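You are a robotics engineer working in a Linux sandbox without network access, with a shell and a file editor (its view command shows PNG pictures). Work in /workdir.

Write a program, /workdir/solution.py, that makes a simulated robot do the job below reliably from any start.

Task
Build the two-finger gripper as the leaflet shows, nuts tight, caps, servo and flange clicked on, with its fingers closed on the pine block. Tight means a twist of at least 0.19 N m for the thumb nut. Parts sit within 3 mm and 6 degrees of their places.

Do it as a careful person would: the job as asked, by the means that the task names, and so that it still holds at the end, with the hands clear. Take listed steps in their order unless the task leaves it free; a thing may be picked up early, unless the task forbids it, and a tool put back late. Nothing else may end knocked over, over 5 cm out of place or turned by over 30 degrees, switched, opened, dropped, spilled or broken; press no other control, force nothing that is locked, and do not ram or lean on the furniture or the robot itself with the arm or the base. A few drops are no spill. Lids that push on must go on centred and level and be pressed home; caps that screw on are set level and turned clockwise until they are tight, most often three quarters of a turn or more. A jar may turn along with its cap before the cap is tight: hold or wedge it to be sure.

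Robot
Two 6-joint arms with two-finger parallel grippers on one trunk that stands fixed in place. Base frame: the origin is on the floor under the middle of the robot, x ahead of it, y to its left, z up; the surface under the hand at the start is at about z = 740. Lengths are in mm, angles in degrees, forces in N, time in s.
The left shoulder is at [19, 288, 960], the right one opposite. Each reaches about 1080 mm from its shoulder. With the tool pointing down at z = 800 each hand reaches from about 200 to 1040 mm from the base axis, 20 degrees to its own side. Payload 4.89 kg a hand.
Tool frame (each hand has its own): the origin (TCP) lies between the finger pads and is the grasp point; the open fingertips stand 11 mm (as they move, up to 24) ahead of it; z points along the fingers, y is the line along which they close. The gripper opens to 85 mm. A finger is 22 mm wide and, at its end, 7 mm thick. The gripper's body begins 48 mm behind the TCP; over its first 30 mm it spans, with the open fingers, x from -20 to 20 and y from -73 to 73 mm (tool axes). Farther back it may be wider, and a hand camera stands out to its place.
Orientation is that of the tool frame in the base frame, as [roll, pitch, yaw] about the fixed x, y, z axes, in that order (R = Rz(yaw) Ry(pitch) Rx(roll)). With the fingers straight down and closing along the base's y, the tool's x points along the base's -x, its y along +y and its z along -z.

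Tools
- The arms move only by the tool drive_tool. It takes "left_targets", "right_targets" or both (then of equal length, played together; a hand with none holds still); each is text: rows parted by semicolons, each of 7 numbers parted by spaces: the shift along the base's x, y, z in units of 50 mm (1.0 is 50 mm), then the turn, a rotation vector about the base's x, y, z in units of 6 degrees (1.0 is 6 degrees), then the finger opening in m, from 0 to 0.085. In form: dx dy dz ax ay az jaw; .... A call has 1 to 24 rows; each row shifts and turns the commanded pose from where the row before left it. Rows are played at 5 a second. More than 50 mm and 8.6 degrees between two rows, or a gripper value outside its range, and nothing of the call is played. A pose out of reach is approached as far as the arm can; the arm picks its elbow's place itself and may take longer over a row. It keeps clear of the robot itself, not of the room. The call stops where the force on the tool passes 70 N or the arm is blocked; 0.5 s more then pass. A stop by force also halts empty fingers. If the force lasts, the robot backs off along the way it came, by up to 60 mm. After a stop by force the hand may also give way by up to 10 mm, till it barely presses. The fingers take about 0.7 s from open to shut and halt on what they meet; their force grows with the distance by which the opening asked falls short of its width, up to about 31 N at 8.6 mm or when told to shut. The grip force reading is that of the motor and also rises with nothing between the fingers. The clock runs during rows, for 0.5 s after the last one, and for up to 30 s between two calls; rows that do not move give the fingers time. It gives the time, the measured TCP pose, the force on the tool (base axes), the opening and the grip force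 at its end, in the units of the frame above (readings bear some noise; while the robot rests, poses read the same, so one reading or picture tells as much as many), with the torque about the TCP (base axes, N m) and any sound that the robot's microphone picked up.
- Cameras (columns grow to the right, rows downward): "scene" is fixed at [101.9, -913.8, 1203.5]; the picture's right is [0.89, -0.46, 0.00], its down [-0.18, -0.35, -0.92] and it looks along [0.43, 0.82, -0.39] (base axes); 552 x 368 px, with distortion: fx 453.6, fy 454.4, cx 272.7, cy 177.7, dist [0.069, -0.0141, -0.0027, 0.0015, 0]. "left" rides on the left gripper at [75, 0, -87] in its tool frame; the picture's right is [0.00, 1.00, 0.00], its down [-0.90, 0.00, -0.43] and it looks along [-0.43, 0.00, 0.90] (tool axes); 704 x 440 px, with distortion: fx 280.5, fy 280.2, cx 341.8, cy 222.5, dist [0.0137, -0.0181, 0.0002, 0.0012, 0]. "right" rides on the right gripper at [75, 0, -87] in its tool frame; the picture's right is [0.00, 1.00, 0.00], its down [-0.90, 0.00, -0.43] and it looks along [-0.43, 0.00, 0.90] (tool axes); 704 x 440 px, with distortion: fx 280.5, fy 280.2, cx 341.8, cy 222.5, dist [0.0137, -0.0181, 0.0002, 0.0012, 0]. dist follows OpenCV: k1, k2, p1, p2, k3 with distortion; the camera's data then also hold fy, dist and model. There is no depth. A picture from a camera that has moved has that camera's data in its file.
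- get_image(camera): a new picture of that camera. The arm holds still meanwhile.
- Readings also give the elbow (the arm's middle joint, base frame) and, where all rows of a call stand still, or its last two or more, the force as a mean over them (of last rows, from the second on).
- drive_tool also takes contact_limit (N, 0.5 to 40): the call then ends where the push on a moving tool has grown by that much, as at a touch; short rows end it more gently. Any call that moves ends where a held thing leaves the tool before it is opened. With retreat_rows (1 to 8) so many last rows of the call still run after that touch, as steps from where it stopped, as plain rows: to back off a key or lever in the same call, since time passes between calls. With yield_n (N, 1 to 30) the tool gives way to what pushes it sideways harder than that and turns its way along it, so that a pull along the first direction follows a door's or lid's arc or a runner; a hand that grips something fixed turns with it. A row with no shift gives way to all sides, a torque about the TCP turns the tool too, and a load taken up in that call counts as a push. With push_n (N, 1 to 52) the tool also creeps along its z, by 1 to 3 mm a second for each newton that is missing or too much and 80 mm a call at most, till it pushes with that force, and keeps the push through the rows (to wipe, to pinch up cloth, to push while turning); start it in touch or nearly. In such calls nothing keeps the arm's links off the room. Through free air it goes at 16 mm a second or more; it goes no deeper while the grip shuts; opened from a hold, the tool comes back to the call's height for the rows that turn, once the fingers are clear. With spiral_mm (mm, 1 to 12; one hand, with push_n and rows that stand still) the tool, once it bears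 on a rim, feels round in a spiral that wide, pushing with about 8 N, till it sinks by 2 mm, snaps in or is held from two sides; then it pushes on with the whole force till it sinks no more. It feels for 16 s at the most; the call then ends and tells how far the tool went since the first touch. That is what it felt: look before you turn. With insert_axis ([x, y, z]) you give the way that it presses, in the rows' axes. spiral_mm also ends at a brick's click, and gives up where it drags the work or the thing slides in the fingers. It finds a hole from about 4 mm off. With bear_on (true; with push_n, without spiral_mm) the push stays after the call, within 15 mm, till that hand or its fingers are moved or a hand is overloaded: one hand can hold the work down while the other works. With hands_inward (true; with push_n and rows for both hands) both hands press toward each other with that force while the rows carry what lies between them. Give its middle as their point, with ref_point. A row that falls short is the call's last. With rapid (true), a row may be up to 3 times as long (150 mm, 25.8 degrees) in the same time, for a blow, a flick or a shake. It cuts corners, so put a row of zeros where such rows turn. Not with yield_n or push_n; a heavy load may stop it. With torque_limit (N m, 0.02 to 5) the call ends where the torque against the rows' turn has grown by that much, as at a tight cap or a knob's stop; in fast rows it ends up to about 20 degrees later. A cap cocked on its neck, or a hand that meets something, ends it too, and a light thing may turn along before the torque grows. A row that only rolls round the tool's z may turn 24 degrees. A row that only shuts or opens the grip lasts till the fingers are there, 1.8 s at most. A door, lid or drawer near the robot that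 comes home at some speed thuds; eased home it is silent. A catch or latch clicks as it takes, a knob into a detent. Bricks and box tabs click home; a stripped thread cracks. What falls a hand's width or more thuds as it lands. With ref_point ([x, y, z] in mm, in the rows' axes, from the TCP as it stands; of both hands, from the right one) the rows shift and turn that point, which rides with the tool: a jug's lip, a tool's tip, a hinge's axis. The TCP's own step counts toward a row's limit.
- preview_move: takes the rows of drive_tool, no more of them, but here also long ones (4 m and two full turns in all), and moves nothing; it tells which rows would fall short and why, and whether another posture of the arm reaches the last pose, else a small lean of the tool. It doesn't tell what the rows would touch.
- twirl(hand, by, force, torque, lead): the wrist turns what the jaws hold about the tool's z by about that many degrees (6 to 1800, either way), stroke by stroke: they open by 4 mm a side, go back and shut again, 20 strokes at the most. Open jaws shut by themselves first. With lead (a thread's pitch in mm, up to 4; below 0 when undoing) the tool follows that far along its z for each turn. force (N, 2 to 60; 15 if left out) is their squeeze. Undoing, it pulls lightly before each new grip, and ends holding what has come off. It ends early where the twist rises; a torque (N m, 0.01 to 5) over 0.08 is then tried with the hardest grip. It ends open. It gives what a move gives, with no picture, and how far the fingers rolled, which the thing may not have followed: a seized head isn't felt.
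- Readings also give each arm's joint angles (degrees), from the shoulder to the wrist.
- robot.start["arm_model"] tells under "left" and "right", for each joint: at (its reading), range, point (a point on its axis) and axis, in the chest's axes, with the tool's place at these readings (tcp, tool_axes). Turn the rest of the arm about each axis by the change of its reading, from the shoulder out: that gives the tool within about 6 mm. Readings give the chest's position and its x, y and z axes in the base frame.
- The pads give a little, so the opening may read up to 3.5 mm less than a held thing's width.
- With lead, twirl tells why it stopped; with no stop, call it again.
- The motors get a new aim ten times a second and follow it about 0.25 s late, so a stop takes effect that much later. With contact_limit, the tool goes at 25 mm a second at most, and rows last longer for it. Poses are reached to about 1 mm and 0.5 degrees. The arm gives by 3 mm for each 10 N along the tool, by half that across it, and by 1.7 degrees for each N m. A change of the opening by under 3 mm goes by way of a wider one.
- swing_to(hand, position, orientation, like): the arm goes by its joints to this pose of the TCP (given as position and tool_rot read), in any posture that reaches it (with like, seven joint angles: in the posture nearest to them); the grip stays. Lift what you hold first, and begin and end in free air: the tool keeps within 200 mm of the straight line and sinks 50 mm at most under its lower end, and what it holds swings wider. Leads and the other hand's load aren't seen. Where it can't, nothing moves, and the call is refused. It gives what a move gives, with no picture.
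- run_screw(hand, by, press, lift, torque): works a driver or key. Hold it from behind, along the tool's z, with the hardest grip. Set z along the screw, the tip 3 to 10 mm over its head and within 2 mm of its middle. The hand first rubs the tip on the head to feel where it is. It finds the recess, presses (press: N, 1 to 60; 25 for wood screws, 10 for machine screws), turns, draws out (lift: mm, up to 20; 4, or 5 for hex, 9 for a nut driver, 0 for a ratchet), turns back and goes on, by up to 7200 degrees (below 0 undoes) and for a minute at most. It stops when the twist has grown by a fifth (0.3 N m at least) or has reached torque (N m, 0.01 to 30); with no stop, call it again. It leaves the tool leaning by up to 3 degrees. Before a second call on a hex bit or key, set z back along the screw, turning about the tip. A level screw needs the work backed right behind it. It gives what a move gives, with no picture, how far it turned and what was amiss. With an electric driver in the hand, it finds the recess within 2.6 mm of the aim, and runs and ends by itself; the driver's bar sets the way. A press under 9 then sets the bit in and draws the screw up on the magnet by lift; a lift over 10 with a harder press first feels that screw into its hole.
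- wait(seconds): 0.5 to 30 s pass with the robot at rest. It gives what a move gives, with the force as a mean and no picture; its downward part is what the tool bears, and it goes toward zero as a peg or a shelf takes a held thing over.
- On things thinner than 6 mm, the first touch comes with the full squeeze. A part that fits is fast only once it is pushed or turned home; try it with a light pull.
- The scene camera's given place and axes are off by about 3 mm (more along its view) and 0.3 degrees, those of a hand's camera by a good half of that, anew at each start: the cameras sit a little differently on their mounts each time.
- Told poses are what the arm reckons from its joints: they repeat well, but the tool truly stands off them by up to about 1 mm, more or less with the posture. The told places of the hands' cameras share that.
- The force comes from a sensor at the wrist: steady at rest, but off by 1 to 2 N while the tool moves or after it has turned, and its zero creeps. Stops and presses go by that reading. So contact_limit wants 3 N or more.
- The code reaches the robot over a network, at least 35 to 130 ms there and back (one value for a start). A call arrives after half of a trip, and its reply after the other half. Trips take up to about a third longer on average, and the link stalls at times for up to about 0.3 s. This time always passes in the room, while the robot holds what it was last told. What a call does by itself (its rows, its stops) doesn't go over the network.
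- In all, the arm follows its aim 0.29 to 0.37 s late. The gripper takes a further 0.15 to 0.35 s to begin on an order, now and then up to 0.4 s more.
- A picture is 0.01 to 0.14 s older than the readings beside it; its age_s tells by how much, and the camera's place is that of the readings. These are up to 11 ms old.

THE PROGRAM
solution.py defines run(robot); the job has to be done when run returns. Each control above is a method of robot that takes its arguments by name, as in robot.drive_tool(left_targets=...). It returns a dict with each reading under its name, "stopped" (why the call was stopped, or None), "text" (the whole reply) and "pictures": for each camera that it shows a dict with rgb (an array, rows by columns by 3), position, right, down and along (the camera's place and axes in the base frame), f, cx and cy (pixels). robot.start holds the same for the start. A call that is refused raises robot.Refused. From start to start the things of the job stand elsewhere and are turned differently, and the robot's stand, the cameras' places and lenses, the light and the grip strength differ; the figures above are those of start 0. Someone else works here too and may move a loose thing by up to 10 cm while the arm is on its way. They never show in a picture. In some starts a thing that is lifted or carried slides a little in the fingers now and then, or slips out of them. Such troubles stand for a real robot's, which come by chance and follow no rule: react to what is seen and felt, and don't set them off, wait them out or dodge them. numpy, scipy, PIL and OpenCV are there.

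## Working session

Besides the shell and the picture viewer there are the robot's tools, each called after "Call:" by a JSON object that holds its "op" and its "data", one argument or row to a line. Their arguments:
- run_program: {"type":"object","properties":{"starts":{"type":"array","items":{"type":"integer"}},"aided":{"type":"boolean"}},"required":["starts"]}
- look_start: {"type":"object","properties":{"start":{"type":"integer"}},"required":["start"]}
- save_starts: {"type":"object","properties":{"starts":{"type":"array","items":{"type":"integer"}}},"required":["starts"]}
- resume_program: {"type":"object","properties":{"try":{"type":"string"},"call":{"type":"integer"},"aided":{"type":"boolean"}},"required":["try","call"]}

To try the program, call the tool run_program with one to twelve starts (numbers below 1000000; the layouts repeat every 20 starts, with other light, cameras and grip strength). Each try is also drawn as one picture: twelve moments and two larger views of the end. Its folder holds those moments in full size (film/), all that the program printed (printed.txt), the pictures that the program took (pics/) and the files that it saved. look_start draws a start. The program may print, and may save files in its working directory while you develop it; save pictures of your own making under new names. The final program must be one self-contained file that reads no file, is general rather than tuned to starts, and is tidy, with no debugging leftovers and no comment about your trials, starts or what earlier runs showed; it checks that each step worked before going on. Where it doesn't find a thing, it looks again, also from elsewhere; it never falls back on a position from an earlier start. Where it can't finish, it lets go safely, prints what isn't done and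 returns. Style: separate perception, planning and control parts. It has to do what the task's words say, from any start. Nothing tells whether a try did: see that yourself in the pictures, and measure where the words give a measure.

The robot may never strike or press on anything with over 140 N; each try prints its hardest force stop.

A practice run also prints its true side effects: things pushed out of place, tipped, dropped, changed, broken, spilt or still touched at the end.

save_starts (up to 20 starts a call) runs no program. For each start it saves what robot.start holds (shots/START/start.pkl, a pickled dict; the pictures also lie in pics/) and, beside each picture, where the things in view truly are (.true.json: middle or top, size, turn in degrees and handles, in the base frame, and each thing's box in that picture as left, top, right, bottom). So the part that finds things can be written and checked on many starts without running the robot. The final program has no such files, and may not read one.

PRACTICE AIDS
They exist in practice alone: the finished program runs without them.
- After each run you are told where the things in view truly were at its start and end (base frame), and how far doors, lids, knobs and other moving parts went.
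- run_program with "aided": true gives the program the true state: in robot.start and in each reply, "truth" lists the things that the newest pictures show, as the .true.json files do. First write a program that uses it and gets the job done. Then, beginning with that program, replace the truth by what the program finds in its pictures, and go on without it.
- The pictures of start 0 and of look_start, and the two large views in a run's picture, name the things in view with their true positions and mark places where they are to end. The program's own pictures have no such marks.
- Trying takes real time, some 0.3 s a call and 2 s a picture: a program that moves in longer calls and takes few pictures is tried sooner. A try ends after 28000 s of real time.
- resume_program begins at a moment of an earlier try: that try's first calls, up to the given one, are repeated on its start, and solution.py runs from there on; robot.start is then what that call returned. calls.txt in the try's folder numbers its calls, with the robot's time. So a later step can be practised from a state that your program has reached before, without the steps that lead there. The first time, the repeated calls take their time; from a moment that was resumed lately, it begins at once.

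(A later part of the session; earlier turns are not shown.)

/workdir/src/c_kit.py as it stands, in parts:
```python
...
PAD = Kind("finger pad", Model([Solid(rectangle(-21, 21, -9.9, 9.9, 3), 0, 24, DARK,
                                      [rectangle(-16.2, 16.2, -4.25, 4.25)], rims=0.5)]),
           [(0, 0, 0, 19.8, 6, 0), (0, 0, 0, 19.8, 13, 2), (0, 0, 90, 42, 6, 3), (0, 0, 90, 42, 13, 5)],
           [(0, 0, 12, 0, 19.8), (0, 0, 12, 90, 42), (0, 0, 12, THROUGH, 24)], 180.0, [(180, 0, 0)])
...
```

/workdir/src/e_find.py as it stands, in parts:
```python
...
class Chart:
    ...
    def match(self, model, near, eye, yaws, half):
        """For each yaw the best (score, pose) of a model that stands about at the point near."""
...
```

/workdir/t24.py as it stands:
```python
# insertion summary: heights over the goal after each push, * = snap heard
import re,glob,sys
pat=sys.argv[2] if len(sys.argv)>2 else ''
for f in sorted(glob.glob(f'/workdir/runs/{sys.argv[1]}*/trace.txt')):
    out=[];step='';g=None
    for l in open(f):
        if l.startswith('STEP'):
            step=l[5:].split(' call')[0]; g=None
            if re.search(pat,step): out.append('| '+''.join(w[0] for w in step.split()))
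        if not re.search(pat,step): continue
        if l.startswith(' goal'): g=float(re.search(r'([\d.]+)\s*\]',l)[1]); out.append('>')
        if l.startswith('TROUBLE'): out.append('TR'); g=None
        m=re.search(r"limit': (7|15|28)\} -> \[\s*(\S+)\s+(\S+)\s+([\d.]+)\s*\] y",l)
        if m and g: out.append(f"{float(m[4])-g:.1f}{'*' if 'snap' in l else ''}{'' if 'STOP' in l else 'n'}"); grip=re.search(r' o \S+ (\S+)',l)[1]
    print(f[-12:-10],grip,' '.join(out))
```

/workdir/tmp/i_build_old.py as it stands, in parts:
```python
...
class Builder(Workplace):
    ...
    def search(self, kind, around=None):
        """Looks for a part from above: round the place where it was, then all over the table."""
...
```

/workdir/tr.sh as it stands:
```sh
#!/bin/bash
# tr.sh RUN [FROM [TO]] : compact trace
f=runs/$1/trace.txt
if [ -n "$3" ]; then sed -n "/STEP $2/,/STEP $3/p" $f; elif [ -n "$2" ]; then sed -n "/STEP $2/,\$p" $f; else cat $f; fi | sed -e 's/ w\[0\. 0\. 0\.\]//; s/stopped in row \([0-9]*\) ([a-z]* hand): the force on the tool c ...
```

```bash
cd /workdir && W=330 ./tr.sh 020_start29 "front thumb nut" | head -70; grep -h "twirl" runs/020_start3[04]/trace.txt | sed -e 's/ M \[[^]]*\]//' | cut -c1-420 | head -24
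```

```text
STEP front thumb nut call 191 real 651 cpu 26
 pick right [ 318.32 -157.71 748.02] yaw 0 tilt 0 cost 3.2 gap 6 pinch [0. 0. 4.] 0 
 192 t514.3 l n17 d[-84.11 498.17 181.74] w[ 0.04 -0.01 59.1 ] j85.0 -> [ 461. 620. 1039.5] y44.5 F [1.2, -0.1, -0.6] o 85.0 0.0 
 193 t518.8 r n17 d[-141.68 462.39 -216.66] w[ 0. 0. 43.97] j85.0 -> [ 316.1 -157.4 822.2] y-0.3 F [0.0, -3.6, 1.2] o 84.6 0.1 
 194 LOOK 44 ['look_from', 'approach', 'do', 'build']
 pick right [ 319.02 -157.69 748.02] yaw -15 tilt 0 cost 0.5 gap 6 pinch [0. 0. 4.] -15 
 195 t521.2 r n6 d[ 0.7 0.01 -25. ] w[ 0. 0. -15.] j37.7 -> [ 316.8 -156.1 797.4] y-15.3 F [-0.2, -2.9, 1.0] o 37.8 0.2 
 196 t522.2 r n1 d[ 1.77 -1.27 0. ] w[0.04 0.15 0.24] j37.7 -> [ 319. -158. 797.4] y-14.8 F [-0.1, -2.5, 0.5] o 37.8 0.1 
 settled [ 0.02 0.31 -0.05] [-0.24 -0.14 -0.2 ]
 197 t524.3 r n7 d[ 0. 0. -30.05] j37.7 {'cl': 5.0} -> [ 318.9 -158.2 767.1] y-14.9 F [0.0, -0.3, 0.7] o 37.8 0.1 
 198 t526.3 r n3 d[0. 0. 0.] j13.7 -> [ 318.8 -158.2 767.1] y-14.9 F [-0.2, -0.4, 0.9] o 25.4 38.6 
 199 LOOK 45 ['take', 'do', 'build', 'stepwise']
 held [ 0.17 -0.08 0.03 0. -0.24 -0. ] 0.75
 200 t527.8 r n2 d[ 0. 0. 14.] j13.7 {'cl': 14} -> [ 318.6 -158.1 780.7] y-14.9 F [0.2, 0.0, -1.4] o 25.4 38.7 
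 201 t532.4 r n17 d[223.88 140.6 49.37] w[-0.02 0.18 44.69] j13.7 -> [542.7 -18.2 830.2] y29.6 F [-0.6, -3.2, 0.3] o 25.4 38.2 
 202 t533.8 r n3 d[ 0. 0. -12.] j13.7 {'cl': 12} -> [542.8 -18. 818. ] y29.6 F [0.0, 0.3, -0.3] o 25.4 38.9 
 203 LOOK 46 ['line_up', 'h', 'mount', 'do']
 held [ 0.07 0.01 0.05 -0. -0.29 -0. ] 0.72
 followed [ 0.05 0. 0.15 -0. -1. -0. ] 0.75
 bed [-0.11 0.24 0.1 0.04 0.05 0.08] 0.85
 goal [544.87 -18.03 802.21] 30.01 tilt 1.37
 204 t535.0 r n1 d[ 0.2 0.34 -5.06] w[-0.45 0.92 0.08] j13.7 -> [543.5 -17.4 813. ] y30.1 F [0.6, 0.1, -0.4] o 25.4 38.7 
 205 t536.0 r n1 d[ 1.1 -0.5 0. ] w[-0.06 0.21 -0.07] j13.7 -> [544.3 -17.8 813.4] y29.7 F [0.2, 0.5, -0.5] o 25.4 39.0 
 206 t537.0 r n1 d[ 0.34 -0.14 0. ] w[-0. -0.16 0.19] j13.7 -> [544.3 -17.8 813.2] y29.7 F [0.1, 0.7, -0.1] o 25.4 39.1 
 207 t538.0 r n1 d[ 0.34 -0.14 0. ] w[ 0.02 -0.08 0.19] j13.7 -> [545. -18.3 813. ] y30.2 F [0.0, 0.7, -0.7] o 25.4 38.1 
 settled [-0.13 0.27 0.61] [ 0.04 -0.14 -0.19]
 208 t539.5 r n8 d[ 0. 0. -14.79] j13.7 {'cl': 7} -> [545.2 -18. 809.2] y30.3 F [0.4, -0.5, 0.3] o 25.0 39.0 STOP r5 
 209 t540.4 r n1 d[-1.45 0.81 0.02] j13.7 -> [544.7 -18.2 809.1] y30.2 F [3.9, -4.4, 0.1] o 24.2 38.8 
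 210 t608.5 r twirl {'by': 1800, 'force': 15, 'torque': 0.3, 'lead': 1.25} -> [545.6 -17.5 807.2] y-119.0 F [1.0, 8.4, -3.2] o 36.3 0.0 fingers rolled: 1050.0 | strokes: 7
 211 t673.5 r twirl {'by': 1800, 'force': 15, 'torque': 0.3, 'lead': 1.25} -> [545.1 -18.3 805.9] y-118.4 F [1.1, 8.3, -3.3] o 37.1 0.0 fingers rolled: 900.0 | strokes: 6
 212 t709.2 r twirl {'by': 1800, 'force': 15, 'torque': 0.3, 'lead': 1.25} -> [545.5 -18.2 806. ] y13.9 F [0.2, 0.7, -0.2] o 36.3 0.0 STOP fingers rolled: 210.0 | strokes: 4 | stopped: the twist at the wrist rose to the torque asked for
 213 t711.1 r n3 d[0. 0. 0.] j13.7 -> [545.5 -18.2 806. ] y13.9 F [0.2, 1.9, -0.2] o 24.2 38.7 
 214 t712.4 r n21 d[0. 0. 0.] w[ -0.36 -0.02 -20. ] j13.7 {'torque_limit': 0.3} -> [545.5 -18.2 806. ] y12.7 F [-0.7, 0.3, 0.4] o 24.2 39.3 STOP stopped in row 4 (right hand): the torque grew by the amount asked; the commanded pose is now the measured one
 215 t713.8 r n1 d[0. 0. 0.] j31.7 -> [545.5 -18.2 806. ] y13.3 F [0.2, -0.3, -0.1] o 32.4 0.2 
 216 t784.1 r twirl {'by': -1800, 'force': 15, 'torque': 0.6, 'lead': -1.25} -> [545.1 -17.8 808.8] y-177.6 F [-0.4, -7.0, 2.8] o 37.1 0.1 fingers rolled: -890.0 | strokes: 6
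 217 t786.1 r n1 d[0. 0. 0.] j31.7 -> [545.2 -17.8 808.9] y-177.6 F [-0.4, -7.2, 2.8] o 32.4 0.0 
 218 t787.3 r n2 d[ 0.3 0.4 19.99] j31.7 -> [545.2 -17.6 829. ] y-177.6 F [-0.1, -7.3, 2.4] o 32.4 0.1 
 219 t793.6 r n23 d[-0.53 -0.62 28.42] w[ -1.38 -1.19 -152.38] j85.0 -> [545.2 -17.3 857.5] y30.2 F [0.1, -1.3, -0.2] o 84.6 0.0 
 220 LOOK 47 ['look_from', 'mount', 'do', 'build']
 bed [-0.06 0.23 0.11 0.03 0.04 0.07] 0.90
 mounted front thumb nut [57.64 0.89 35.2 ] 135.00 was [58.05 0. 35.2 ] 135.00 0.80
TROUBLE 220 the thumb nut doesn't sit right
 221 t795.0 r n2 d[ 0.42 0.22 19.99] j85.0 -> [545.3 -17.1 877.2] y30.2 F [0.0, -1.4, -0.2] o 84.6 0.1 
 222 t796.0 r n1 d[0. 0. 0.] j85.0 -> [545.4 -17.2 877.3] y30.2 F [0.3, -1.3, 0.1] o 84.6 0.0 
 223 t798.2 r n7 d[ 9.55 -0.55 61.81] w[ 0.29 -1.32 -30.01] j85.0 -> [555.2 -17.2 939.2] y0.3 F [0.7, 0.4, -0.5] o 84.6 0.0 
 224 LOOK 48 ['look_from', 'look_down', 'look_round', 'hunt']
 225 t802.2 r n15 d[ -9.31 14.98 -80. ] w[ 0. 0. -92.62] j85.0 -> [545.6 -3.2 858.9] y-92.6 F [0.9, 6.0, -2.5] o 84.6 0.1 
 226 LOOK 49 ['look_from', 'look_round', 'hunt', 'find']
 227 t806.9 r n19 d[-14. -21.88 0. ] w[ 0. 0. 120.] j85.0 -> [531.8 -24.8 858.7] y27.4 F [0.7, -0.6, 0.6] o 84.6 0.1 
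 228 LOOK 50 ['look_from', 'look_round', 'hunt', 'find']
 229 t811.7 r n19 d[25.95 -1.19 0. ] w[ 0. 0. 120.] j85.0 -> [558. -26.9 858.9] y147.3 F [-0.3, -6.6, 2.2] o 84.6 0.0 
 230 LOOK 51 ['look_from', 'look_round', 'hunt', 'find']
 bed [-0.58 -0.13 0.07 -0.01 0.05 0.05] 0.88
 bed [-0.07 -0.12 -0.03 -0.06 0.02 0.01] 0.90
 bed [-0.11 -0.07 -0.17 0. 0.02 0.06] 0.88
 bed [ 0.27 0.02 0.32 -0.18 0.08 0.07] 0.90
 hunt thumb nut site [544.85 -18.36] -> [545.21 -18.77 785.49] bed [58.46 0.37 46.48] tilt 4 low 37.0 grade 0.85
 pick right [545.21 -18.77 785.49] yaw 130 tilt 0 cost 28.2 gap 6 pinch [0.23 0.44 4.52] 63 RELAY
 231 t830.9 r n6 d[-12.38 7.81 1.31] w[ 0. 0. -17.67] j85.0 -> [546.1 -18.5 860. ] y129.8 F [0.4, -6.7, 2.6] o 84.6 0.1 
 232 LOOK 52 ['look_from', 'approach', 'do', 'build']
 pick right [545.21 -18.77 785.49] yaw 130 tilt 0 cost 27.8 gap 6 pinch [0.23 0.44 4.52] 63 RELAY
 233 t835.0 r n4 d[ 0. 0. -25.] j37.7 -> [545.1 -18.3 835.5] y129.8 F [0.2, -6.5, 3.2] o 37.8 0.1 
 settled [ 0. -0.34 -0.18] [-0.01 -0.14 -0.1 ]
 234 t837.1 r n7 d[ 0. 0. -30.18] j37.7 {'cl': 5.0} -> [545.6 -18.5 805.5] y129.8 F [0.0, -0.1, -0.3] o 37.8 0.0 
 235 t839.1 r n3 d[0. 0. 0.] j13.7 -> [545.4 -18.6 805.4] y129.8 F [-0.5, -0.3, 0.0] o 25.4 38.2 
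 236 LOOK 53 ['take', 'do', 'build', 'stepwise']
 held [ 0.84 -0.04 0.09 0. -0.07 0. ] 0.69
 237 t840.5 r n5 d[ 0. 0. 30.] j13.7 {'cl': 14} -> [545.4 -18.6 806.2] y129.8 F [-0.2, -0.1, -2.1] o 24.2 35.1 STOP r3 
 238 t841.5 r n1 d[ 0. 0. -0.88] j13.7 {'cl': 5.0} -> [545.4 -18.6 806.2] y129.8 F [-0.3, -0.4, 2.6] o 24.2 35.4 
 239 t842.9 r n1 d[0. 0. 0.] j31.7 -> [545.5 -18.6 805.2] y129.8 F [-0.1, 0.3, 0.4] o 32.4 0.1 
   184 t390.5 l twirl  {'by': 1800, 'force': 15, 'torque': 0.3, 'lead': 1.25} -> [495.9 172.3 806.8] y-164.4 F [-3.6, 0.1, -0.6] o 38.0 0.1  fingers rolled: 1050.0 | strokes: 7
   185 t456.8 l twirl  {'by': 1800, 'force': 15, 'torque': 0.3, 'lead': 1.25} -> [495.6 172.7 803.4] y-164.2 F [-3.9, -1.4, 0.4] o 36.0 0.1  fingers rolled: 900.0 | strokes: 6
   186 t493.4 l twirl  {'by': 1800, 'force': 15, 'torque': 0.3, 'lead': 1.25} -> [495.1 172.5 803.1] y-28.4 F [-1.4, -0.2, 0.7] o 36.0 0.0 STOP fingers rolled: 201.0 | strokes: 4 | stopped: the twist at the wrist rose to the torque asked for
   209 t591.0 l twirl  {'by': 1800, 'force': 15, 'torque': 0.3, 'lead': 1.25} -> [495.6  32.1 806.9] y179.8 F [-2.4, -1.0, 0.0] o 37.3 0.0  fingers rolled: 1050.0 | strokes: 7
   210 t655.1 l twirl  {'by': 1800, 'force': 15, 'torque': 0.3, 'lead': 1.25} -> [495.6  32.5 806.2] y179.9 F [-2.1, -1.1, -0.4] o 37.3 0.1  fingers rolled: 900.0 | strokes: 6
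   211 t691.7 l twirl  {'by': 1800, 'force': 15, 'torque': 0.3, 'lead': 1.25} -> [495.9  32.3 805.7] y-8.7 F [1.1, -0.8, -0.6] o 37.3 0.1 STOP fingers rolled: 239.0 | strokes: 4 | stopped: the twist at the wrist rose to the torque asked for
   215 t765.5 l twirl  {'by': -1800, 'force': 15, 'torque': 0.6, 'lead': -1.25} -> [495.5  31.9 809.1] y119.5 F [3.6, 0.0, 0.7] o 36.0 0.0  fingers rolled: -850.0 | strokes: 6
   216 t469.1 l twirl  {'by': 1800, 'force': 15, 'torque': 0.3, 'lead': 1.25} -> [494.8 172.  806.2] y-164.9 F [-6.1, -0.3, -0.6] o 38.9 0.1  fingers rolled: 1050.0 | strokes: 7
   217 t532.2 l twirl  {'by': 1800, 'force': 15, 'torque': 0.3, 'lead': 1.25} -> [494.8 172.2 803.9] y-164.9 F [-5.8, -0.5, -0.4] o 38.4 0.1  fingers rolled: 900.0 | strokes: 6
   218 t566.6 l twirl  {'by': 1800, 'force': 15, 'torque': 0.3, 'lead': 1.25} -> [494.3 172.8 802.9] y-33.0 F [-1.4, -1.3, -0.5] o 38.9 0.0 STOP fingers rolled: 203.0 | strokes: 4 | stopped: the twist at the wrist rose to the torque asked for
   222 t588.0 l twirl  {'by': 1800, 'force': 15, 'torque': 0.3, 'lead': 1.25} -> [494.6 173.1 802.9] y-68.5 F [-2.0, -0.3, 0.0] o 38.4 0.0 STOP fingers rolled: 9.0 | strokes: 2 | stopped: the twist at the wrist rose to the torque asked for
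   244 t684.6 l twirl  {'by': 1800, 'force': 15, 'torque': 0.3, 'lead': 1.25} -> [495.3  32.  807.8] y179.9 F [-4.4, 0.4, -0.3] o 37.3 0.2  fingers rolled: 1050.0 | strokes: 7
   245 t747.6 l twirl  {'by': 1800, 'force': 15, 'torque': 0.3, 'lead': 1.25} -> [495.1  32.3 806.2] y179.6 F [-4.4, -0.4, -1.0] o 37.3 0.0  fingers rolled: 900.0 | strokes: 6
   246 t784.0 l twirl  {'by': 1800, 'force': 15, 'torque': 0.3, 'lead': 1.25} -> [495.1  32.2 805.9] y-10.4 F [2.4, -0.1, -0.1] o 36.3 0.1 STOP fingers rolled: 241.0 | strokes: 4 | stopped: the twist at the wrist rose to the torque asked for
   250 t856.3 l twirl  {'by': -1800, 'force': 15, 'torque': 0.6, 'lead': -1.25} -> [495.   32.2 809. ] y118.8 F [5.6, 1.1, 1.2] o 37.3 0.1  fingers rolled: -850.0 | strokes: 6
```

```bash
cd /workdir && python t24.py 020 "pad" && python t24.py 020 "cap|flange|servo" && python t24.py 020 "link|pinion|cover|finger$|block"
```

```text
22 31.0 | rp > 19.1 18.5 > 18.9 -1.2n | bp > 20.8 20.7 > 20.5 20.5 TR TR > 19.5 19.3 > 19.1 18.6 TR TR > 19.5 19.3 > 19.5 19.3 TR TR > -1.0
29 31.0 
30 31.0 
31 40.7 | rp > 19.6 -0.3 | bp > -0.4
32 28.1 | rp > 0.1 | bp > 19.3 19.1 > 19.1 -0.6n
33 24.7 | rp > -0.1 | bp > -0.7
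34 24.7 
35 36.2 | rp TR TR > 0.0 | bp > 0.2
36 21.8 | rp > 19.7 19.5 > -0.5 | bp > -0.6n
37 43.9 | rp > 0.0 | bp > -0.2
38 39.4 | rp > -0.0 | bp > 19.4 -0.4n
39 28.9 | rp > 19.6 18.8 > 19.4 -1.2n | bp > 19.1 -0.5n
22 30.3 | f TR > 11.6 0.6*n | s > 4.3 -0.3*n | rrc > 5.9 -0.0* | frc > 0.0* | rbc > 0.5* | fbc > 5.9 0.4*
29 30.3 
30 30.3 
31 40.4 | f > 0.3* | s > 2.9 -0.8* | rrc > -0.2* | frc > 5.4 -0.4*n | rbc > -0.1*n | fbc TR > -0.5*
32 28.1 | f > 0.6* | s > 3.8 -1.0*n | rrc > -0.1* | frc > 5.7 0.1* | rbc > 0.2* | fbc > -0.0*
33 24.6 | f > 12.0 0.4*n | s > 3.1 -1.3*n | rrc > 0.1* | frc > 0.2* | rbc > -0.3* | fbc > -0.7*
34 24.6 
35 36.9 | f > 11.4 0.2*n | s > 3.6 -0.7* | rrc > 0.2* | frc > -2.0*n | rbc > 0.1* | fbc > 7.0 0.2*
36 21.9 | f > 0.5* | s > 4.3 -1.0*n | rrc > 0.3* | frc > 7.6 1.1 -2.5 TR TR > -0.2* | rbc > 0.0* | fbc > 0.0*
37 44.0 | f > 11.4 0.5*n | s TR TR > -0.7* | rrc > 0.1* | frc > 0.2* | rbc > 0.1* | fbc > 0.3*
38 39.9 | f > 0.5* | s > -0.7* | rrc > 0.3* | frc > 5.7 0.3* | rbc > -0.2* | fbc > -0.0*
39 28.7 | f TR > 0.2* | s > 2.7 -1.0*n | rrc > 0.0* | frc > -0.1* | rbc > -0.3* | fbc > 0.2*
22 30.7 | rgl > -0.5 | bgl > 6.4 -0.7n | rpl > -0.1 | bpl > -0.0 | dp > -0.7n | gc > -0.8 | rf > -0.9n | bf > -0.3n | pb > -0.4
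29 38.8 | rgl > -0.4n | bgl > -0.2 | rpl > 0.1 | bpl > 1.0 | dp > -0.7 | gc > -0.4
30 43.8 | rgl > -0.7 | bgl > 0.0 | rpl > -0.4 | bpl > 1.2 | dp > -0.3 | gc > -0.7
31 40.3 | rgl TR > -0.6 | bgl TR > -0.1 | rpl > -0.3 | bpl TR > -0.5 | dp > 0.0 | gc > -0.4 | rf > -0.3 | bf > -0.7 | pb > -0.0
32 27.8 | rgl > -0.5 | bgl > 0.1 | rpl > -0.2 | bpl > 0.1 | dp > -0.8 | gc > -0.6 | rf > 7.4 -0.4n | bf > -0.3 | pb > -0.0
33 24.9 | rgl > -0.5 | bgl > -0.3 | rpl > 0.8 | bpl > -0.5 | dp > -0.3 | gc > -0.6 | rf > -0.9 | bf > -0.8 | pb > -0.6n
34 38.0 | rgl TR > -0.3 | bgl > 0.3 | rpl > -0.5 | bpl > 0.8 | dp > -0.3 | gc > -0.7
35 36.1 | rgl TR > -0.1 | bgl > -0.3 | rpl > 0.2 | bpl > -0.0 | dp > -0.1 | gc TR TR > -0.9n | rf > -0.5 | bf > 0.1 | pb > -0.6
36 21.8 | rgl > -0.7 | bgl > -0.5n | rpl > 0.2 | bpl > 0.7 | dp > -0.1 | gc > -0.8 | rf > -0.2 | bf > -0.2 | pb > -0.4n
37 44.0 | rgl > -0.0 | bgl > 0.2 | rpl > 1.0 | bpl TR > -1.1 | dp > -0.5 | gc > -0.3 | rf > 0.1 | bf > -0.3 | pb > -0.4
38 40.0 | rgl > -0.7 | bgl > -0.6 | rpl > 1.1 | bpl > 0.0 | dp > -0.6 | gc > -0.4 | rf TR > -0.3 | bf > -0.1 | pb > -0.7n
39 29.1 | rgl > -0.1 | bgl > -0.4n | rpl > 0.9 | bpl > -0.0 | dp > -0.2 | gc > -1.2 | rf > -0.3 | bf > -0.5 | pb > -0.7
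```

```bash
cd /workdir && cat dev.py && cat > t26.py <<'EOF'
# pad line-ups: blade position estimates in the bed's frame, and the stop heights
import re,glob,sys,math
for f in sorted(glob.glob(f'/workdir/runs/{sys.argv[1]}*/trace.txt')):
    step='';g=None
    for l in open(f):
        if l.startswith('STEP'):
            step=l[5:].split(' call')[0]
            if 'pad' in step: print(); print(f[-12:-10],step,end=': ')
        if 'pad' not in step: continue
        m=re.match(r' mounted (\w+) finger \[\s*(\S+)\s+(\S+)\s+\S+\s*\] (\S+) was \[\s*(\S+)\s+(\S+)\s+\S+\s*\] (\S+) (\S+)',l)
        if m:
            s=1 if m[1]=='red' else -1
            def bl(x,y,a):
                a=math.radians(float(a)); return float(x)+98.6*math.cos(a)-s*13.9*math.sin(a),float(y)+98.6*math.sin(a)+s*13.9*math.cos(a)
            print('\n    blade %.1f %.1f yaw %s (was %.1f %.1f %s) s%s'%(*bl(m[2],m[3],m[4]),m[4],*bl(m[5],m[6],m[7]),m[7],m[8]),end=' ')
        m=re.match(r' mounted (\w+) pad \[\s*(\S+)\s+(\S+)\s+\S+\s*\] (\S+)',l)
        if m: print('\n    PAD',m[2],m[3],m[4],end=' ')
        if l.startswith(' goal'): g=float(re.search(r'([\d.]+)\s*\]',l)[1]); print(l.split('tilt')[1].strip(),end=' > ')
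        if l.startswith('TROUBLE'): g=None
        m=re.search(r"limit': (7|15|28)\} -> \[\s*(\S+)\s+(\S+)\s+([\d.]+)\s*\] y",l)
        if m and g: print(f"{float(m[4])-g:.1f}",end=' ')
EOF
python t26.py 020
```

```text
import sys,pickle,glob,time,json
for f in sorted(glob.glob('/workdir/src/[a-y]_*.py')): exec(compile(open(f).read(),f,'exec'))
from devlib import loadlog,sheet
from PIL import Image
np.set_printoptions(precision=2,suppress=True,linewidth=200)
def oldview(p):
    H=np.eye(4); H[:3,:3]=p['R']; H[:3,3]=p['tcp']; H=H@TOOL_TO_HAND
    T=np.eye(4); u,_,vt=np.linalg.svd(np.column_stack([p['right'],p['down'],p['along']])); T[:3,:3]=u@vt; T[:3,3]=p['position']
    v=View(p,T,H,p['opening']); v.side=p['hand']; v.tag=p['tag']; return v
def survey(s):
    V=[oldview(p) for p in loadlog(f'{"007" if s<10 else "008"}_start{s}')]
    for h in ('left','right'):
        t=np.median([v.table_tint() for v in V if v.side==h],0)
        for v in V:
            if v.side==h: v.sort_paints(t)
    return V
def overlay(v,items,size=500,full=False,gamma=.7):
    ms=[EdgeMatch(v,m,inverse(v.place)@T,2,[(a,inverse(v.place)@b) for a,b in o]) for m,T,o in items]
    uv=np.vstack([m.uv for m in ms])
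    if len(uv)==0: return np.zeros((size,size,3),np.uint8)
    c=(uv.max(0)+uv.min(0))/2; r=np.ptp(uv,axis=0).max()/2+10; dim=np.array([size,size]); s=size/2/r
    if full: c=np.array([352,220.]); s=size/704; dim=np.array([size,int(440*s)])
    im=cv2.warpAffine(v.rgb,np.array([[s,0,dim[0]/2-s*c[0]],[0,s,dim[1]/2-s*c[1]]]),tuple(int(d) for d in dim),flags=cv2.INTER_CUBIC)
    im=(255*(im/255.)**gamma).astype(np.uint8)
    for m in ms:
        for p,o,st in zip(m.uv,m.offset,m.strength):
            q=(p-c)*s+dim/2; cv2.circle(im,(int(q[0]*8),int(q[1]*8)),6,(0,255,255) if abs(o)<.7 and st>.3 else (255,0,255),-1,cv2.LINE_AA,3)
    return im
KIND={k.name:k for k in KINDS}
def _obj(cls,d):
    o=cls.__new__(cls); o.__dict__.update(d)
    if 'kind' in d: o.kind=KIND[d['kind']]
    return o
def cached(s):
    S=_obj(Scene,pickle.load(open(f'/workdir/tmp/scene{s}.pkl','rb'))); S.loose=[Thing(KIND[n],T) for n,T in S.loose]; return S
def load_scene(d):
    s=_obj(Scene,d); s.loose=[_obj(Thing,t) for t in s.loose]; s.mounted={n:_obj(Thing,t) for n,t in s.mounted.items()}
    return s
def runviews(run,want=None):
    f=open(f'/workdir/runs/{run}/views.pkl','rb'); out=[]
    while True:
        try: p=pickle.load(f)
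        except EOFError: return out
        if want and not want(p): out.append(None); continue
        p['rgb']=cv2.imdecode(np.frombuffer(p['png'],np.uint8),1)
        v=View(p,p['place'],p['hand'],p['opening']); v.meta=p; st=p['state']
        t=st['arms'][p['side']]['tint']
        if t is not None: v.sort_paints(t)
        v.scene=st['scene'] and load_scene(st['scene']); v.load=st['load']
        out.append(v)
def six(T): return np.append(T[:3,3],turn_of(T))

22 red pad: 
    blade 138.3 -47.2 yaw 0.57 (was 138.0 -47.6 0.30) s0.74 0.36 > 19.1 18.5 
    blade 138.5 -46.2 yaw 1.05 (was 138.3 -47.2 0.57) s0.71 0.38 > 18.9 -1.2 
    PAD 139.21 -47.47 -178.78 
22 blue pad: 
    blade 142.9 47.5 yaw 1.09 (was 141.6 46.8 0.36) s0.57 0.08 > 20.8 20.7 
    blade 143.3 47.4 yaw 1.42 (was 142.9 47.5 1.09) s0.53 0.17 > 20.5 20.5 
    blade 139.8 46.0 yaw -0.28 (was 140.1 46.5 0.24) s0.69 0.10 > 19.5 19.3 
    blade 140.5 44.7 yaw -0.69 (was 139.8 46.0 -0.28) s0.64 0.13 > 19.1 18.6 
    blade 141.6 43.7 yaw -0.23 (was 141.8 44.4 0.24) s0.70 0.50 > 19.5 19.3 
    blade 141.9 43.9 yaw 0.00 (was 141.6 43.7 -0.23) s0.65 0.48 > 19.5 19.3 
    blade 141.8 44.0 yaw 0.27 (was 141.8 44.4 0.24) s0.63 0.38 > -1.0 
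    PAD 141.8 44.14 -179.68 
31 red pad: 
    blade 140.1 -46.8 yaw -0.55 (was 140.5 -46.1 -0.15) s0.72 0.22 > 19.6 -0.3 
    PAD 139.68 -49.29 179.52 
31 blue pad: 
    blade 140.1 45.9 yaw -0.46 (was 142.3 44.9 0.04) s0.86 0.38 > -0.4 
    PAD 138.54 48.19 -0.59 
32 red pad: 
    blade 138.2 -50.1 yaw -1.35 (was 138.9 -50.2 -1.15) s0.90 0.83 > 0.1 
    PAD 137.96 -50.56 -1.57 
32 blue pad: 
    blade 138.7 49.2 yaw 0.57 (was 138.5 48.8 0.18) s0.70 0.18 > 19.3 19.1 
    blade 139.0 49.3 yaw 0.87 (was 138.7 49.2 0.57) s0.66 0.08 > 19.1 -0.6 
    PAD 139.95 49.18 -179.10 
33 red pad: 
    blade 137.9 -47.1 yaw 0.48 (was 138.9 -46.5 0.30) s0.83 0.06 > -0.1 
    PAD 136.53 -47.64 0.46 
33 blue pad: 
    blade 138.9 47.1 yaw -0.42 (was 140.2 47.5 0.25) s0.80 0.19 > -0.7 
    PAD 136.42 48.35 -0.58 
35 red pad: 
    blade 139.6 -45.6 yaw 0.50 (was 140.4 -45.9 0.09) s0.73 0.64 > 0.0 
    PAD 141.64 -46.52 -179.91 
35 blue pad: 
    blade 141.2 43.1 yaw -0.92 (was 141.7 44.3 0.04) s0.68 1.48 > 0.2 
    PAD 142.43 40.92 -1.13 
36 red pad: 
    blade 139.2 -48.7 yaw -0.78 (was 139.5 -48.0 -0.33) s0.76 0.60 > 19.7 19.5 
    blade 139.0 -48.4 yaw -0.55 (was 139.2 -48.7 -0.78) s0.77 0.67 > -0.5 
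    PAD 139.5 -48.19 179.69 
36 blue pad: 
    blade 137.5 49.4 yaw 0.20 (was 139.1 49.4 0.58) s0.74 0.31 > -0.6 
    PAD 137.03 49.8 -0.07 
37 red pad: 
    blade 137.6 -49.0 yaw -0.08 (was 139.0 -48.6 -0.13) s0.80 0.17 > 0.0 
    PAD 138.2 -49.66 -179.92 
37 blue pad: 
    blade 139.2 47.1 yaw -0.38 (was 138.9 47.3 -0.63) s0.88 0.21 > -0.2 
    PAD 138.48 47.28 -0.51 
38 red pad: 
    blade 141.5 -43.1 yaw 0.92 (was 142.1 -42.0 1.67) s0.80 0.10 > -0.0 
    PAD 141.42 -42.79 -179.25 
38 blue pad: 
    blade 140.6 47.6 yaw 1.23 (was 140.8 47.8 1.49) s0.88 0.35 > 19.4 -0.4 
    PAD 139.95 46.3 1.12 
39 red pad: 
    blade 138.2 -45.8 yaw 0.65 (was 139.3 -45.6 0.70) s0.75 0.16 > 19.6 18.8 
    blade 137.9 -46.3 yaw 0.69 (was 138.2 -45.8 0.65) s0.74 0.20 > 19.4 -1.2 
    PAD 137.49 -47.16 0.51 
39 blue pad: 
    blade 139.1 47.6 yaw 0.25 (was 138.3 47.5 0.18) s0.66 0.49 > 19.1 -0.5 
    PAD 140.06 47.42 0.21 
```

```bash
cd /workdir && W=260 ./tr.sh 020_start36 "front red cap" "rear blue cap" | sed -n '12,40p'
```

```text
 held [ 0.11 0.05 -0.02 -0. 0.02 0. ] 0.66
 333 t961.9 l n2 d[ 0. 0. 14.] j4.0 {'cl': 14} -> [418.2 299.6 780.8] y30.1 F [-0.5, -0.8, -1.4] o 16.0 21.8 
 334 t966.8 l n18 d[ 128.34 -234.29 50.56] w[ 0.05 -0.07 -103.58] j4.0 -> [546.3 65.1 831. ] y-73.3 F [-4.6, 3.4, 2.3] o 16.0 22.0 
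 335 t968.2 l n3 d[ 0. 0. -12.] j4.0 {'cl': 12} -> [546.1 65.1 819.3] y-73.3 F [-0.2, -0.6, -0.9] o 16.0 22.2 
 336 LOOK 70 ['line_up', 'h', 'mount', 'do']
 held [-0.39 -0.02 -0.05 -0. 0.07 -0. ] 0.64
 followed [-0.39 -0.02 -0.05 -0. 0.07 -0. ] 0.64
 bed [-0.39 -0.06 0.28 0.02 -0.02 -0.19] 0.87
 mounted red finger [ 41.77 -61.87 26.3 ] 0.09 was [ 40.13 -61.51 26.3 ] 1.25 0.76
 goal [545.48 60.49 803.25] -75.01 tilt 0.12
 337 t969.5 l n1 d[-1.42 -2.32 -4.68] w[-0.05 -0.04 -1.35] j4.0 -> [544.7 62.6 814.5] y-74.6 F [0.4, -0.3, -0.3] o 16.0 22.0 
 338 t970.5 l n1 d[ 0.63 -1.69 0. ] w[ 0.02 0.32 -0.33] j4.0 -> [545.4 61.3 814.7] y-75.0 F [0.4, -0.2, -0.5] o 16.0 21.6 
 339 t971.4 l n1 d[ 0.05 -0.48 0. ] w[ 0.15 -0.04 -0.01] j4.0 -> [545.6 60.6 814.6] y-75.1 F [0.1, 0.3, -0.3] o 16.0 21.9 
 settled [-0.12 -0.11 0.15] [ 0.15 -0.09 0.09]
 340 t973.2 l n8 d[ 0. 0. -15.35] j4.0 {'cl': 7} -> [545.8 60.4 810.9] y-75.1 F [-0.4, -0.1, 1.5] o 16.0 21.8 STOP r5 
 341 t976.0 l n10 d[ 0. 0. -13.66] j4.0 {'cl': 15} -> [545.9 60.9 804.4] y-75.1 F [-0.6, -0.5, 1.5] o 15.5 21.9 STOP r10 
 342 t977.2 l n1 d[-0.26 2.57 -0.07] j4.0 -> [544.9 62.5 804.7] y-75.0 F [-0.4, -1.6, -0.9] o 15.5 21.5 
 343 t979.9 l n9 d[ 0. 0. -12.65] j4.0 {'cl': 28} -> [545. 62.9 800.8] y-75.0 F [-0.4, -0.1, 2.0] o 16.0 22.0 STOP stopped in row 9 (left hand): the force on the tool passed its limit at 70 N (the readings are from after the stop); the commanded pose is now th
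 344 t980.9 l n1 d[-0.9 2. -0.08] j4.0 -> [543.7 64.3 800.8] y-75.0 F [-1.3, -2.3, 3.0] o 16.0 22.1 
 345 t982.5 l n4 d[ 0.48 -2.41 18.95] w[-0.16 -0.28 0.34] j4.0 {'cl': 12} -> [544.9 62.9 818.9] y-74.6 F [0.0, -0.7, 0.2] o 16.0 20.9 
 346 LOOK 71 ['line_up', 'h', 'mount', 'do']
 held [ 2. -0.02 0.17 0. 0.1 0. ] 0.41
 followed [ 0. -0.16 2.98 0.01 10.31 0. ] 0.73
TROUBLE 346 the pivot cap has shifted in the jaws
 rest (array([450. , 60. , 739.32]), 0)
 347 t987.0 l n10 d[-94.83 -1.24 -14.08] w[ -0.01 0.02 -14.99] j4.0 -> [449.4 61.6 804.8] y-89.6 F [-0.1, 0.8, 0.3] o 16.0 22.6 
 348 t990.9 l n14 d[ 0. 0. -41.] j4.0 {'cl': 4} -> [449.8 61. 764.8] y-89.6 F [-0.1, 0.2, 0.4] o 16.0 21.8 STOP r14 
 349 t991.9 l n1 d[-0.85 1.75 -0.07] j4.0 -> [449.3 63.1 765. ] y-89.6 F [-0.3, 0.1, 0.2] o 16.0 21.9 
 350 t993.3 l n1 d[0. 0. 0.] j22.0 -> [449.4 63.1 765. ] y-89.6 F [-0.4, 0.1, 0.3] o 22.1 0.1 
```

```bash
cd /workdir && cat src/e_find.py
```

```text
# ======================================================================================
# Perception: finding things on the table
# ======================================================================================

FAIR_GRADE, SURE_GRADE = 0.54, 0.7


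def body_and_ring(stencil):
    """A stencil's painted pixels, and those round it and in its holes."""
    solid = (stencil > 0) & (stencil != HOLE)
    return solid & (stencil != MIRROR), (cv2.dilate(solid.astype(np.uint8), np.ones((7, 7), np.uint8)) > 0) & ~solid


class Chart:
    """The paints that one or more pictures agree on, laid out on a level plane."""

    def __init__(self, views, level, low, high, cell, paints, free=None):
        self.level, self.low, self.cell = level, np.array(low, float), cell
        x, y = np.meshgrid(np.arange(low[0], high[0], cell), np.arange(low[1], high[1], cell))
        self.points = np.stack([x, y, np.full_like(x, level)], -1)
        self.seen = np.zeros(x.shape, bool)
        self.shares = {paint: np.full(x.shape, float(paint != GREEN), np.float32) for paint in paints}
        for view in views:
            uv = view.project(self.points)
            shown = view.shows(uv, 1, free)
            self.seen |= shown
            for paint, share in self.shares.items():
                merge = np.maximum if paint == GREEN else np.minimum
                share[shown] = merge(share, sample(view.paints[paint], uv))[shown]
        for share in self.shares.values():
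            share[~self.seen] = 0

    def taken_by(self, things):
        """The cells under these (model, pose) pairs and next to them."""
        canvas = np.zeros(self.seen.shape, np.uint8)
        for model, T in things:
            model.draw(canvas, lambda points, T=T: (carry(T, points)[:, :2] - self.low) / self.cell, 1)
        return cv2.dilate(canvas, np.ones((7, 7))) > 0

    def flat(self, points, eye):
        """Where points fall on the plane as the eye sees them."""
        return eye[:2] + (points[..., :2] - eye[:2]) * (self.level - eye[2]) / (points[..., 2:] - eye[2])

    def match(self, model, near, eye, yaws, half):
        """For each yaw the best (score, pose) of a model that stands about at the point near."""
        paints = model.paints
        image = np.dstack([self.shares[paint] for paint in paints])
        centred = pose(*-model.middle[:2])
        found = []
        for yaw in yaws:
            T = pose(*near, yaw) @ centred
            stencil = model.draw(np.zeros((2 * half + 1, 2 * half + 1), np.uint8),
                                 lambda points, T=T: (self.flat(carry(T, points), eye) - near[:2]) / self.cell + half)
            body, ring = body_and_ring(stencil)
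            layers = np.dstack([(stencil == paint) / max(body.sum(), 1) for paint in paints])
            layers[..., 0] -= ring / max(ring.sum(), 1)
            _, score, _, at = cv2.minMaxLoc(cv2.matchTemplate(image, layers.astype(np.float32), cv2.TM_CCORR))
            found.append((score, pose(*(self.low + (np.array(at) + half) * self.cell), near[2], yaw) @ centred))
        return found


def likeness(view, model, T, free):
    """How well the paints in and round a model's place go with it, and how much of it shows."""
    uv = view.project(carry(T, model.corners))
    low, high = np.floor(uv.min(0)).astype(int) - 5, np.ceil(uv.max(0)).astype(int) + 6
    if (high < 0).any() or (low > (view.width, view.height)).any() or (high - low).max() > 1200:
        return 0.0, 0.0
    stencil = model.draw(np.zeros((high - low)[::-1], np.uint8), lambda points: view.project(carry(T, points)) - low)
    body, ring = body_and_ring(stencil)
    grid = np.stack(np.meshgrid(np.arange(low[0], high[0]), np.arange(low[1], high[1])), -1)
    shown = view.shows(grid, 1, free)
    if (body & shown).sum() < 20:
        return 0.0, 0.0
    shares = [(paint, sample(view.paints[paint], grid)) for paint in model.paints]
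    inside = sum(share[(stencil == paint) & shown].sum() for paint, share in shares) / (body & shown).sum()
    around = shares[0][1][ring & shown].sum() / max((ring & shown).sum(), 1)
    return float(inside - around), float((body & shown).sum() / body.sum())


class Thing:
    def __init__(self, kind, T):
        self.kind, self.pose = kind, T

    @property
    def middle(self):
        return carry(self.pose, self.kind.model.middle)


class Scene:
    """What is known of the table: the bed, the leaflet, the loose and the mounted parts, other things."""

    def __init__(self, views, level):
        self.level, self.loose, self.mounted = level, [], {}
        self.bed = self._find_bed(views)
        chart = self._whole_table(views, (GREEN,))
        self.leaflet = self._find_leaflet(views, chart)
        green = cv2.morphologyEx((chart.shares[GREEN] > 0.8).astype(np.uint8), cv2.MORPH_OPEN, np.ones((5, 5)))
        self.table = cv2.convexHull(chart.points[green > 0][:, :2].astype(np.float32))
        self.others = np.zeros((0, 3))
        self.discover(views)
        self.note_others(views)
        self.loose = [thing for thing in self.loose if self._apart_from_others(thing)]

    def _whole_table(self, views, paints):
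        return Chart(views, self.level + 5, (100, -950), (1250, 950), 4, paints)

    def _find_bed(self, views):
        chart = self._whole_table(views, BED.paints)
        near, above = np.array([600, 0, self.level]), np.array([600, 0, 1e6])
        found = chart.match(BED, near, above, range(0, 360, 4), int(BED.radius / chart.cell) + 5)
        return fit_pose(views, BED, max(found, key=lambda item: item[0])[1], (9, 9, 0, 0, 0, 3), (7, 5, 3, 2))[0]

    def _find_leaflet(self, views, chart):
        """Looks for its lower edge: table in front of it and at both ends, none behind it."""
        image = (2 * chart.shares[GREEN] - 1) * (chart.seen & ~chart.taken_by([(BED, self.bed)]))
        end, half, found = LEAFLET.high[1], 64, []
        strips = [(-16, -4, -end, end, 1), (4, 24, -end, end, -1), (4, 50, end + 5, end + 17, 0.4),
                  (4, 50, -end - 17, -end - 5, 0.4)]
        for yaw in range(-45, 46, 2):
            kernel = np.zeros((2 * half + 1, 2 * half + 1), np.float32)
            for *box, weight in strips:
                strip = np.zeros(kernel.shape, np.uint8)
                fill(strip, rectangle(*box) @ pose(yaw=yaw)[:2, :2].T / chart.cell + half, 1)
                kernel += strip / strip.sum() * weight
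            _, score, _, at = cv2.minMaxLoc(cv2.filter2D(image, -1, kernel, borderType=cv2.BORDER_CONSTANT))
            found.append((score, pose(*(chart.low + np.array(at) * chart.cell), self.level, yaw)))
        return fit_pose(views, LEAFLET, max(found, key=lambda item: item[0])[1], (6, 6, 0, 0, 0, 2), (5, 3, 2))[0]

    def fixtures(self):
        return [(BED, self.bed), (LEAFLET, self.leaflet)] + [(thing.kind.model, self.bed @ thing.pose)
                                                             for thing in self.mounted.values()]

    def standing(self, without=None):
        return self.fixtures() + [(thing.kind.model, thing.pose) for thing in self.loose if thing is not without]

    def standing_near(self, point, distance, without=None):
        return [(model, T) for model, T in self.standing(without)
                if np.linalg.norm(carry(T, model.middle)[:2] - point[:2]) < model.radius + distance]

    def all_of(self, kind):
        return [thing for thing in self.loose if thing.kind is kind]

    def obstacles(self, without=None, loose=True):
        things = self.standing(without) if loose else self.fixtures()
        skins = [carry(T, model.skin if T[2, 2] > 0.99 else model.points) for model, T in things]
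        return np.vstack([*skins, self.others])

    def stands_on_table(self, thing):
        return tilt_of(thing.pose) < 3 and abs(thing.pose[2, 3] - self.level) < 2.5

    def is_over_bed(self, thing):
        xy = carry(inverse(self.bed) @ thing.pose, thing.kind.model.corners)[:, :2]
        return bool(((xy > BED.low[:2]) & (xy < BED.high[:2])).all(1).any())

    def table_margin(self, xy):
        return cv2.pointPolygonTest(self.table, (float(xy[0]), float(xy[1])), True)

    def table_in(self, view):
        """The pixels that look at the table."""
        rim = np.insert(subdivided(self.table[:, 0], 20), 2, self.level, axis=1)
        rim = rim[carry(inverse(view.place), rim)[:, 2] > 20]
        table = np.zeros(view.free.shape, np.uint8)
        fill(table, cv2.convexHull(view.project(rim).astype(np.float32))[:, 0], 1)
        return table > 0

    def note_others(self, views):
        """Keeps what stands on the table and is no part of the kit, as a tall obstacle."""
        chart = self._whole_table(views, (GREEN,))
        table = np.zeros(chart.seen.shape, np.uint8)
        fill(table, (self.table[:, 0] - chart.low) / chart.cell, 1)
        inside = (cv2.erode(table, np.ones((9, 9))) > 0) & ~chart.taken_by(self.standing())
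        odd = (inside & chart.seen & (chart.shares[GREEN] < 0.4)).astype(np.uint8)
        self.others = chart.points[cv2.morphologyEx(odd, cv2.MORPH_OPEN, np.ones((9, 9))) > 0] + (0, 0, 80)

    def _apart_from_others(self, thing):
        return not len(self.others) or np.linalg.norm(self.others[:, :2] - thing.middle[:2], axis=1).min() > 8

    def judge(self, views, kind, T, known=None):
        """Fits a part to the picture that shows it best; gives its pose and a grade, None if hidden."""
        model, middle = kind.model, carry(T, kind.model.middle)
        beside = self.standing_near(middle, model.radius + 130, known)
        for view in sorted(views, key=lambda v: np.linalg.norm(v.place[:3, 3] - middle))[:4]:
            free = view.free & ~view.covered_by(beside)
            if likeness(view, model, T, free)[1] > (0.6 if len(views) == 1 else 0.85):
                spread = (5, 5, 0, 0, 0, 8 if kind.period or tilt_of(T) > 20 else 0)
                T, support = fit_pose([view], model, T, spread, others=beside, about=pose(*middle))
                return T, (likeness(view, model, T, free)[0] + support) / 2
        return T, None

    def add(self, thing):
        """Takes up a part that was found lying any way; one that is nearly upright on the table is so."""
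        middle = thing.kind.model.middle
        if tilt_of(thing.pose) < 7 and abs(thing.middle[2] - self.level - middle[2]) < 1.8:
            thing.pose = pose(*thing.middle[:2], self.level, yaw_of(thing.pose)) @ pose(*-middle[:2])
        self.loose.append(thing)

    def recheck(self, views, near=None):
        """Fits the known parts (near a point) to pictures, and drops those that are gone."""
        for thing in list(self.loose):
            if near is not None and np.linalg.norm(thing.middle[:2] - near[:2]) > 130:
                continue
            T, grade = self.judge(views, thing.kind, thing.pose, thing)
            if grade is not None and grade < (FAIR_GRADE if self.stands_on_table(thing) else 0.7 * FAIR_GRADE):
                self.loose.remove(thing)
            elif grade is not None:
                thing.pose = T

    def strange_spots(self, view, kind):
        """The places on the table where a picture shows this kind's paint and nothing is known to be."""
        return [view.on_level(pixels.mean(0), self.level + 10)[0]
                for _, _, paints, pixels in self._strange_patches([view]) if kind.model.paints[0] in paints]

    def discover(self, views):
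        """Adds the upright parts that the pictures show and that weren't known."""
        doubtful = []
        for _, view, paints, pixels in sorted(self._strange_patches(views), key=lambda patch: patch[0]):
            if self._unexplained(view, pixels):
                grade, thing = self._identify(views, view, paints, pixels)
                if grade > SURE_GRADE:
                    self.loose.append(thing)
                elif grade > FAIR_GRADE:
                    doubtful.append((grade, thing, view, pixels))
        for _, thing, view, pixels in sorted(doubtful, key=lambda item: -item[0]):
            if self._unexplained(view, pixels):
                self.loose.append(thing)

    def _unexplained(self, view, pixels):
        return view.covered_by(self.standing())[pixels[:, 1], pixels[:, 0]].mean() < 0.4

    def _strange_patches(self, views):
        for view in views:
            known = cv2.dilate(view.covered_by(self.standing()).astype(np.uint8), np.ones((5, 5)))
            free = view.free & self.table_in(view) & (known == 0)
            for paints in ((RED,), (BLUE,), (WARM,), (METAL, DARK)):
                mask = free & (np.max([view.paints[paint] for paint in paints], 0) > 0.5)
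                count, labels = cv2.connectedComponents(
                    cv2.morphologyEx(mask.astype(np.uint8), cv2.MORPH_OPEN, np.ones((3, 3))))
                for label in np.flatnonzero(np.bincount(labels.ravel(), minlength=count)[1:] > 35) + 1:
                    pixels = np.argwhere(labels == label)[:, ::-1]
                    off = view.on_level(pixels.mean(0), self.level)[0] - view.place[:3, 3]
                    slant = np.linalg.norm(off[:2]) / -off[2]
                    cut = not view.shows(pixels + np.array([[[3, 3]], [[-3, -3]], [[3, -3]], [[-3, 3]]]), 1).all()
                    if slant < 1.1 and self._apart_from_others(Thing(CAP, pose(*(view.place[:3, 3] + off)))):
                        yield slant + cut, view, paints, pixels

    def _identify(self, views, view, paints, pixels):
        """The part that explains a patch of paint best, with its grade."""
        eye = view.place[:3, 3]
        free = view.free & ~view.covered_by(self.standing())
        trials = []
        for kind in KINDS:
            model = kind.model
            if model.paints[0] not in paints:
                continue
            spread = view.on_level(pixels, self.level + model.middle[2])[:, :2]
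            near = np.append(spread.mean(0), self.level)
            size = view.covered_by([(model, pose(*near) @ pose(*-model.middle[:2]))]).sum()
            if not 0.3 * size < len(pixels) < 3 * size:
                continue
            cell = max(0.7, model.radius / 26)
            half = int((model.radius + 0.7 * model.high[2]) / cell) + 5
            margin = half * cell + 8
            low, high = np.percentile(spread, (12, 88), axis=0)
            chart = Chart([view], self.level + model.middle[2], low - margin, high + margin, cell,
                          model.paints, free)
            found = chart.match(model, near, eye, np.arange(0, max(kind.period, 1), 7.5), half)
            score, best = max(found, key=lambda item: item[0])
            trials.append((score, kind, best))
            turned = [item for item in found if abs(wrap(yaw_of(item[1]) - yaw_of(best))) > 100]
            if turned:
                score, T = max(turned, key=lambda item: item[0])
                trials.append((score, kind, T))
        top = max([score for score, _, _ in trials], default=0)
        judged = [(kind,) + self.judge(views, kind, T) for score, kind, T in trials if score > max(0.4, top - 0.2)]
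        return max([(grade, Thing(kind, T)) for kind, T, grade in judged if grade is not None],
                   key=lambda item: item[0], default=(0, None))
```

```bash
cd /workdir && for r in 017 018 019; do python t24.py $r "cap|flange|servo"; done | cut -c1-200; grep -c "limit': 28" runs/0*/trace.txt | grep -v ":0"
```

```text
t0 30.9 | f > 0.4* | s > 2.6 -1.0*n | rrc > -0.1* | frc > 0.2* | rbc > -0.2* | fbc > 7.7 -0.0*
t1 43.7 | f > 0.2* | s > 3.0 -1.3*n | rrc > 0.0* | frc > 8.4 2.1* 1.6n > 2.0* 2.0 1.7n > 1.8* 1.8 1.5n TR > -0.4* | rbc > -0.0* | fbc > 0.2*
t3 28.3 | f TR > 0.1* | s > -0.4* | rrc > 0.1* | frc > -0.2* | rbc > 0.2* | fbc > 6.2 0.4*
t4 27.8 | f > 0.2* | s > -0.6* | rrc > -0.2* | frc > -0.0* | rbc > -0.5* | fbc > 6.4 -0.0*n
t5 32.8 | f > 10.7 -0.3* | s > 4.0 3.0 -1.2*n | rrc > -0.0* | frc > -0.1* | rbc > 6.3 0.6* | fbc > 7.0 0.8*
t6 25.0 | f > 0.4* | s > -0.3* | rrc > -0.3* | frc > 0.4* | rbc > 0.0* | fbc > 0.1*
t7 29.3 | f > 11.6 0.0* | s > -1.1* | rrc > -0.1* | frc > -0.5* | rbc > -0.2* | fbc > 5.7 0.1*
t8 31.7 | f > 0.3* | s > -0.1* | rrc > 0.1* | frc > 6.7 0.2*n | rbc > 0.1* | fbc > -0.1*
t4 27.2 | f TR > 0.5* | s > 2.2 -1.0*n
t5 32.5 | f TR TR TR > 0.2* | s TR TR > 3.6 -0.7*n | rrc TR > 6.1 0.2* | frc > 6.9 0.4* | rbc > -0.8* | fbc > -0.3*
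t6 24.7 | f > 0.3* | s > 5.4 1.1n -0.7*n | rrc TR TR > 0.4* | frc > 0.4* | rbc > -0.7* | fbc > -0.2*
t8 24.7 
runs/017_start1/trace.txt:3
runs/017_start5/trace.txt:1
runs/019_start6/trace.txt:1
runs/020_start36/trace.txt:1Traceback (most recent call last):
  File "/workdir/t24.py", line 15, in <module>
    print(f[-12:-10],grip,' '.join(out))
                     ^^^^
NameError: name 'grip' is not defined
```

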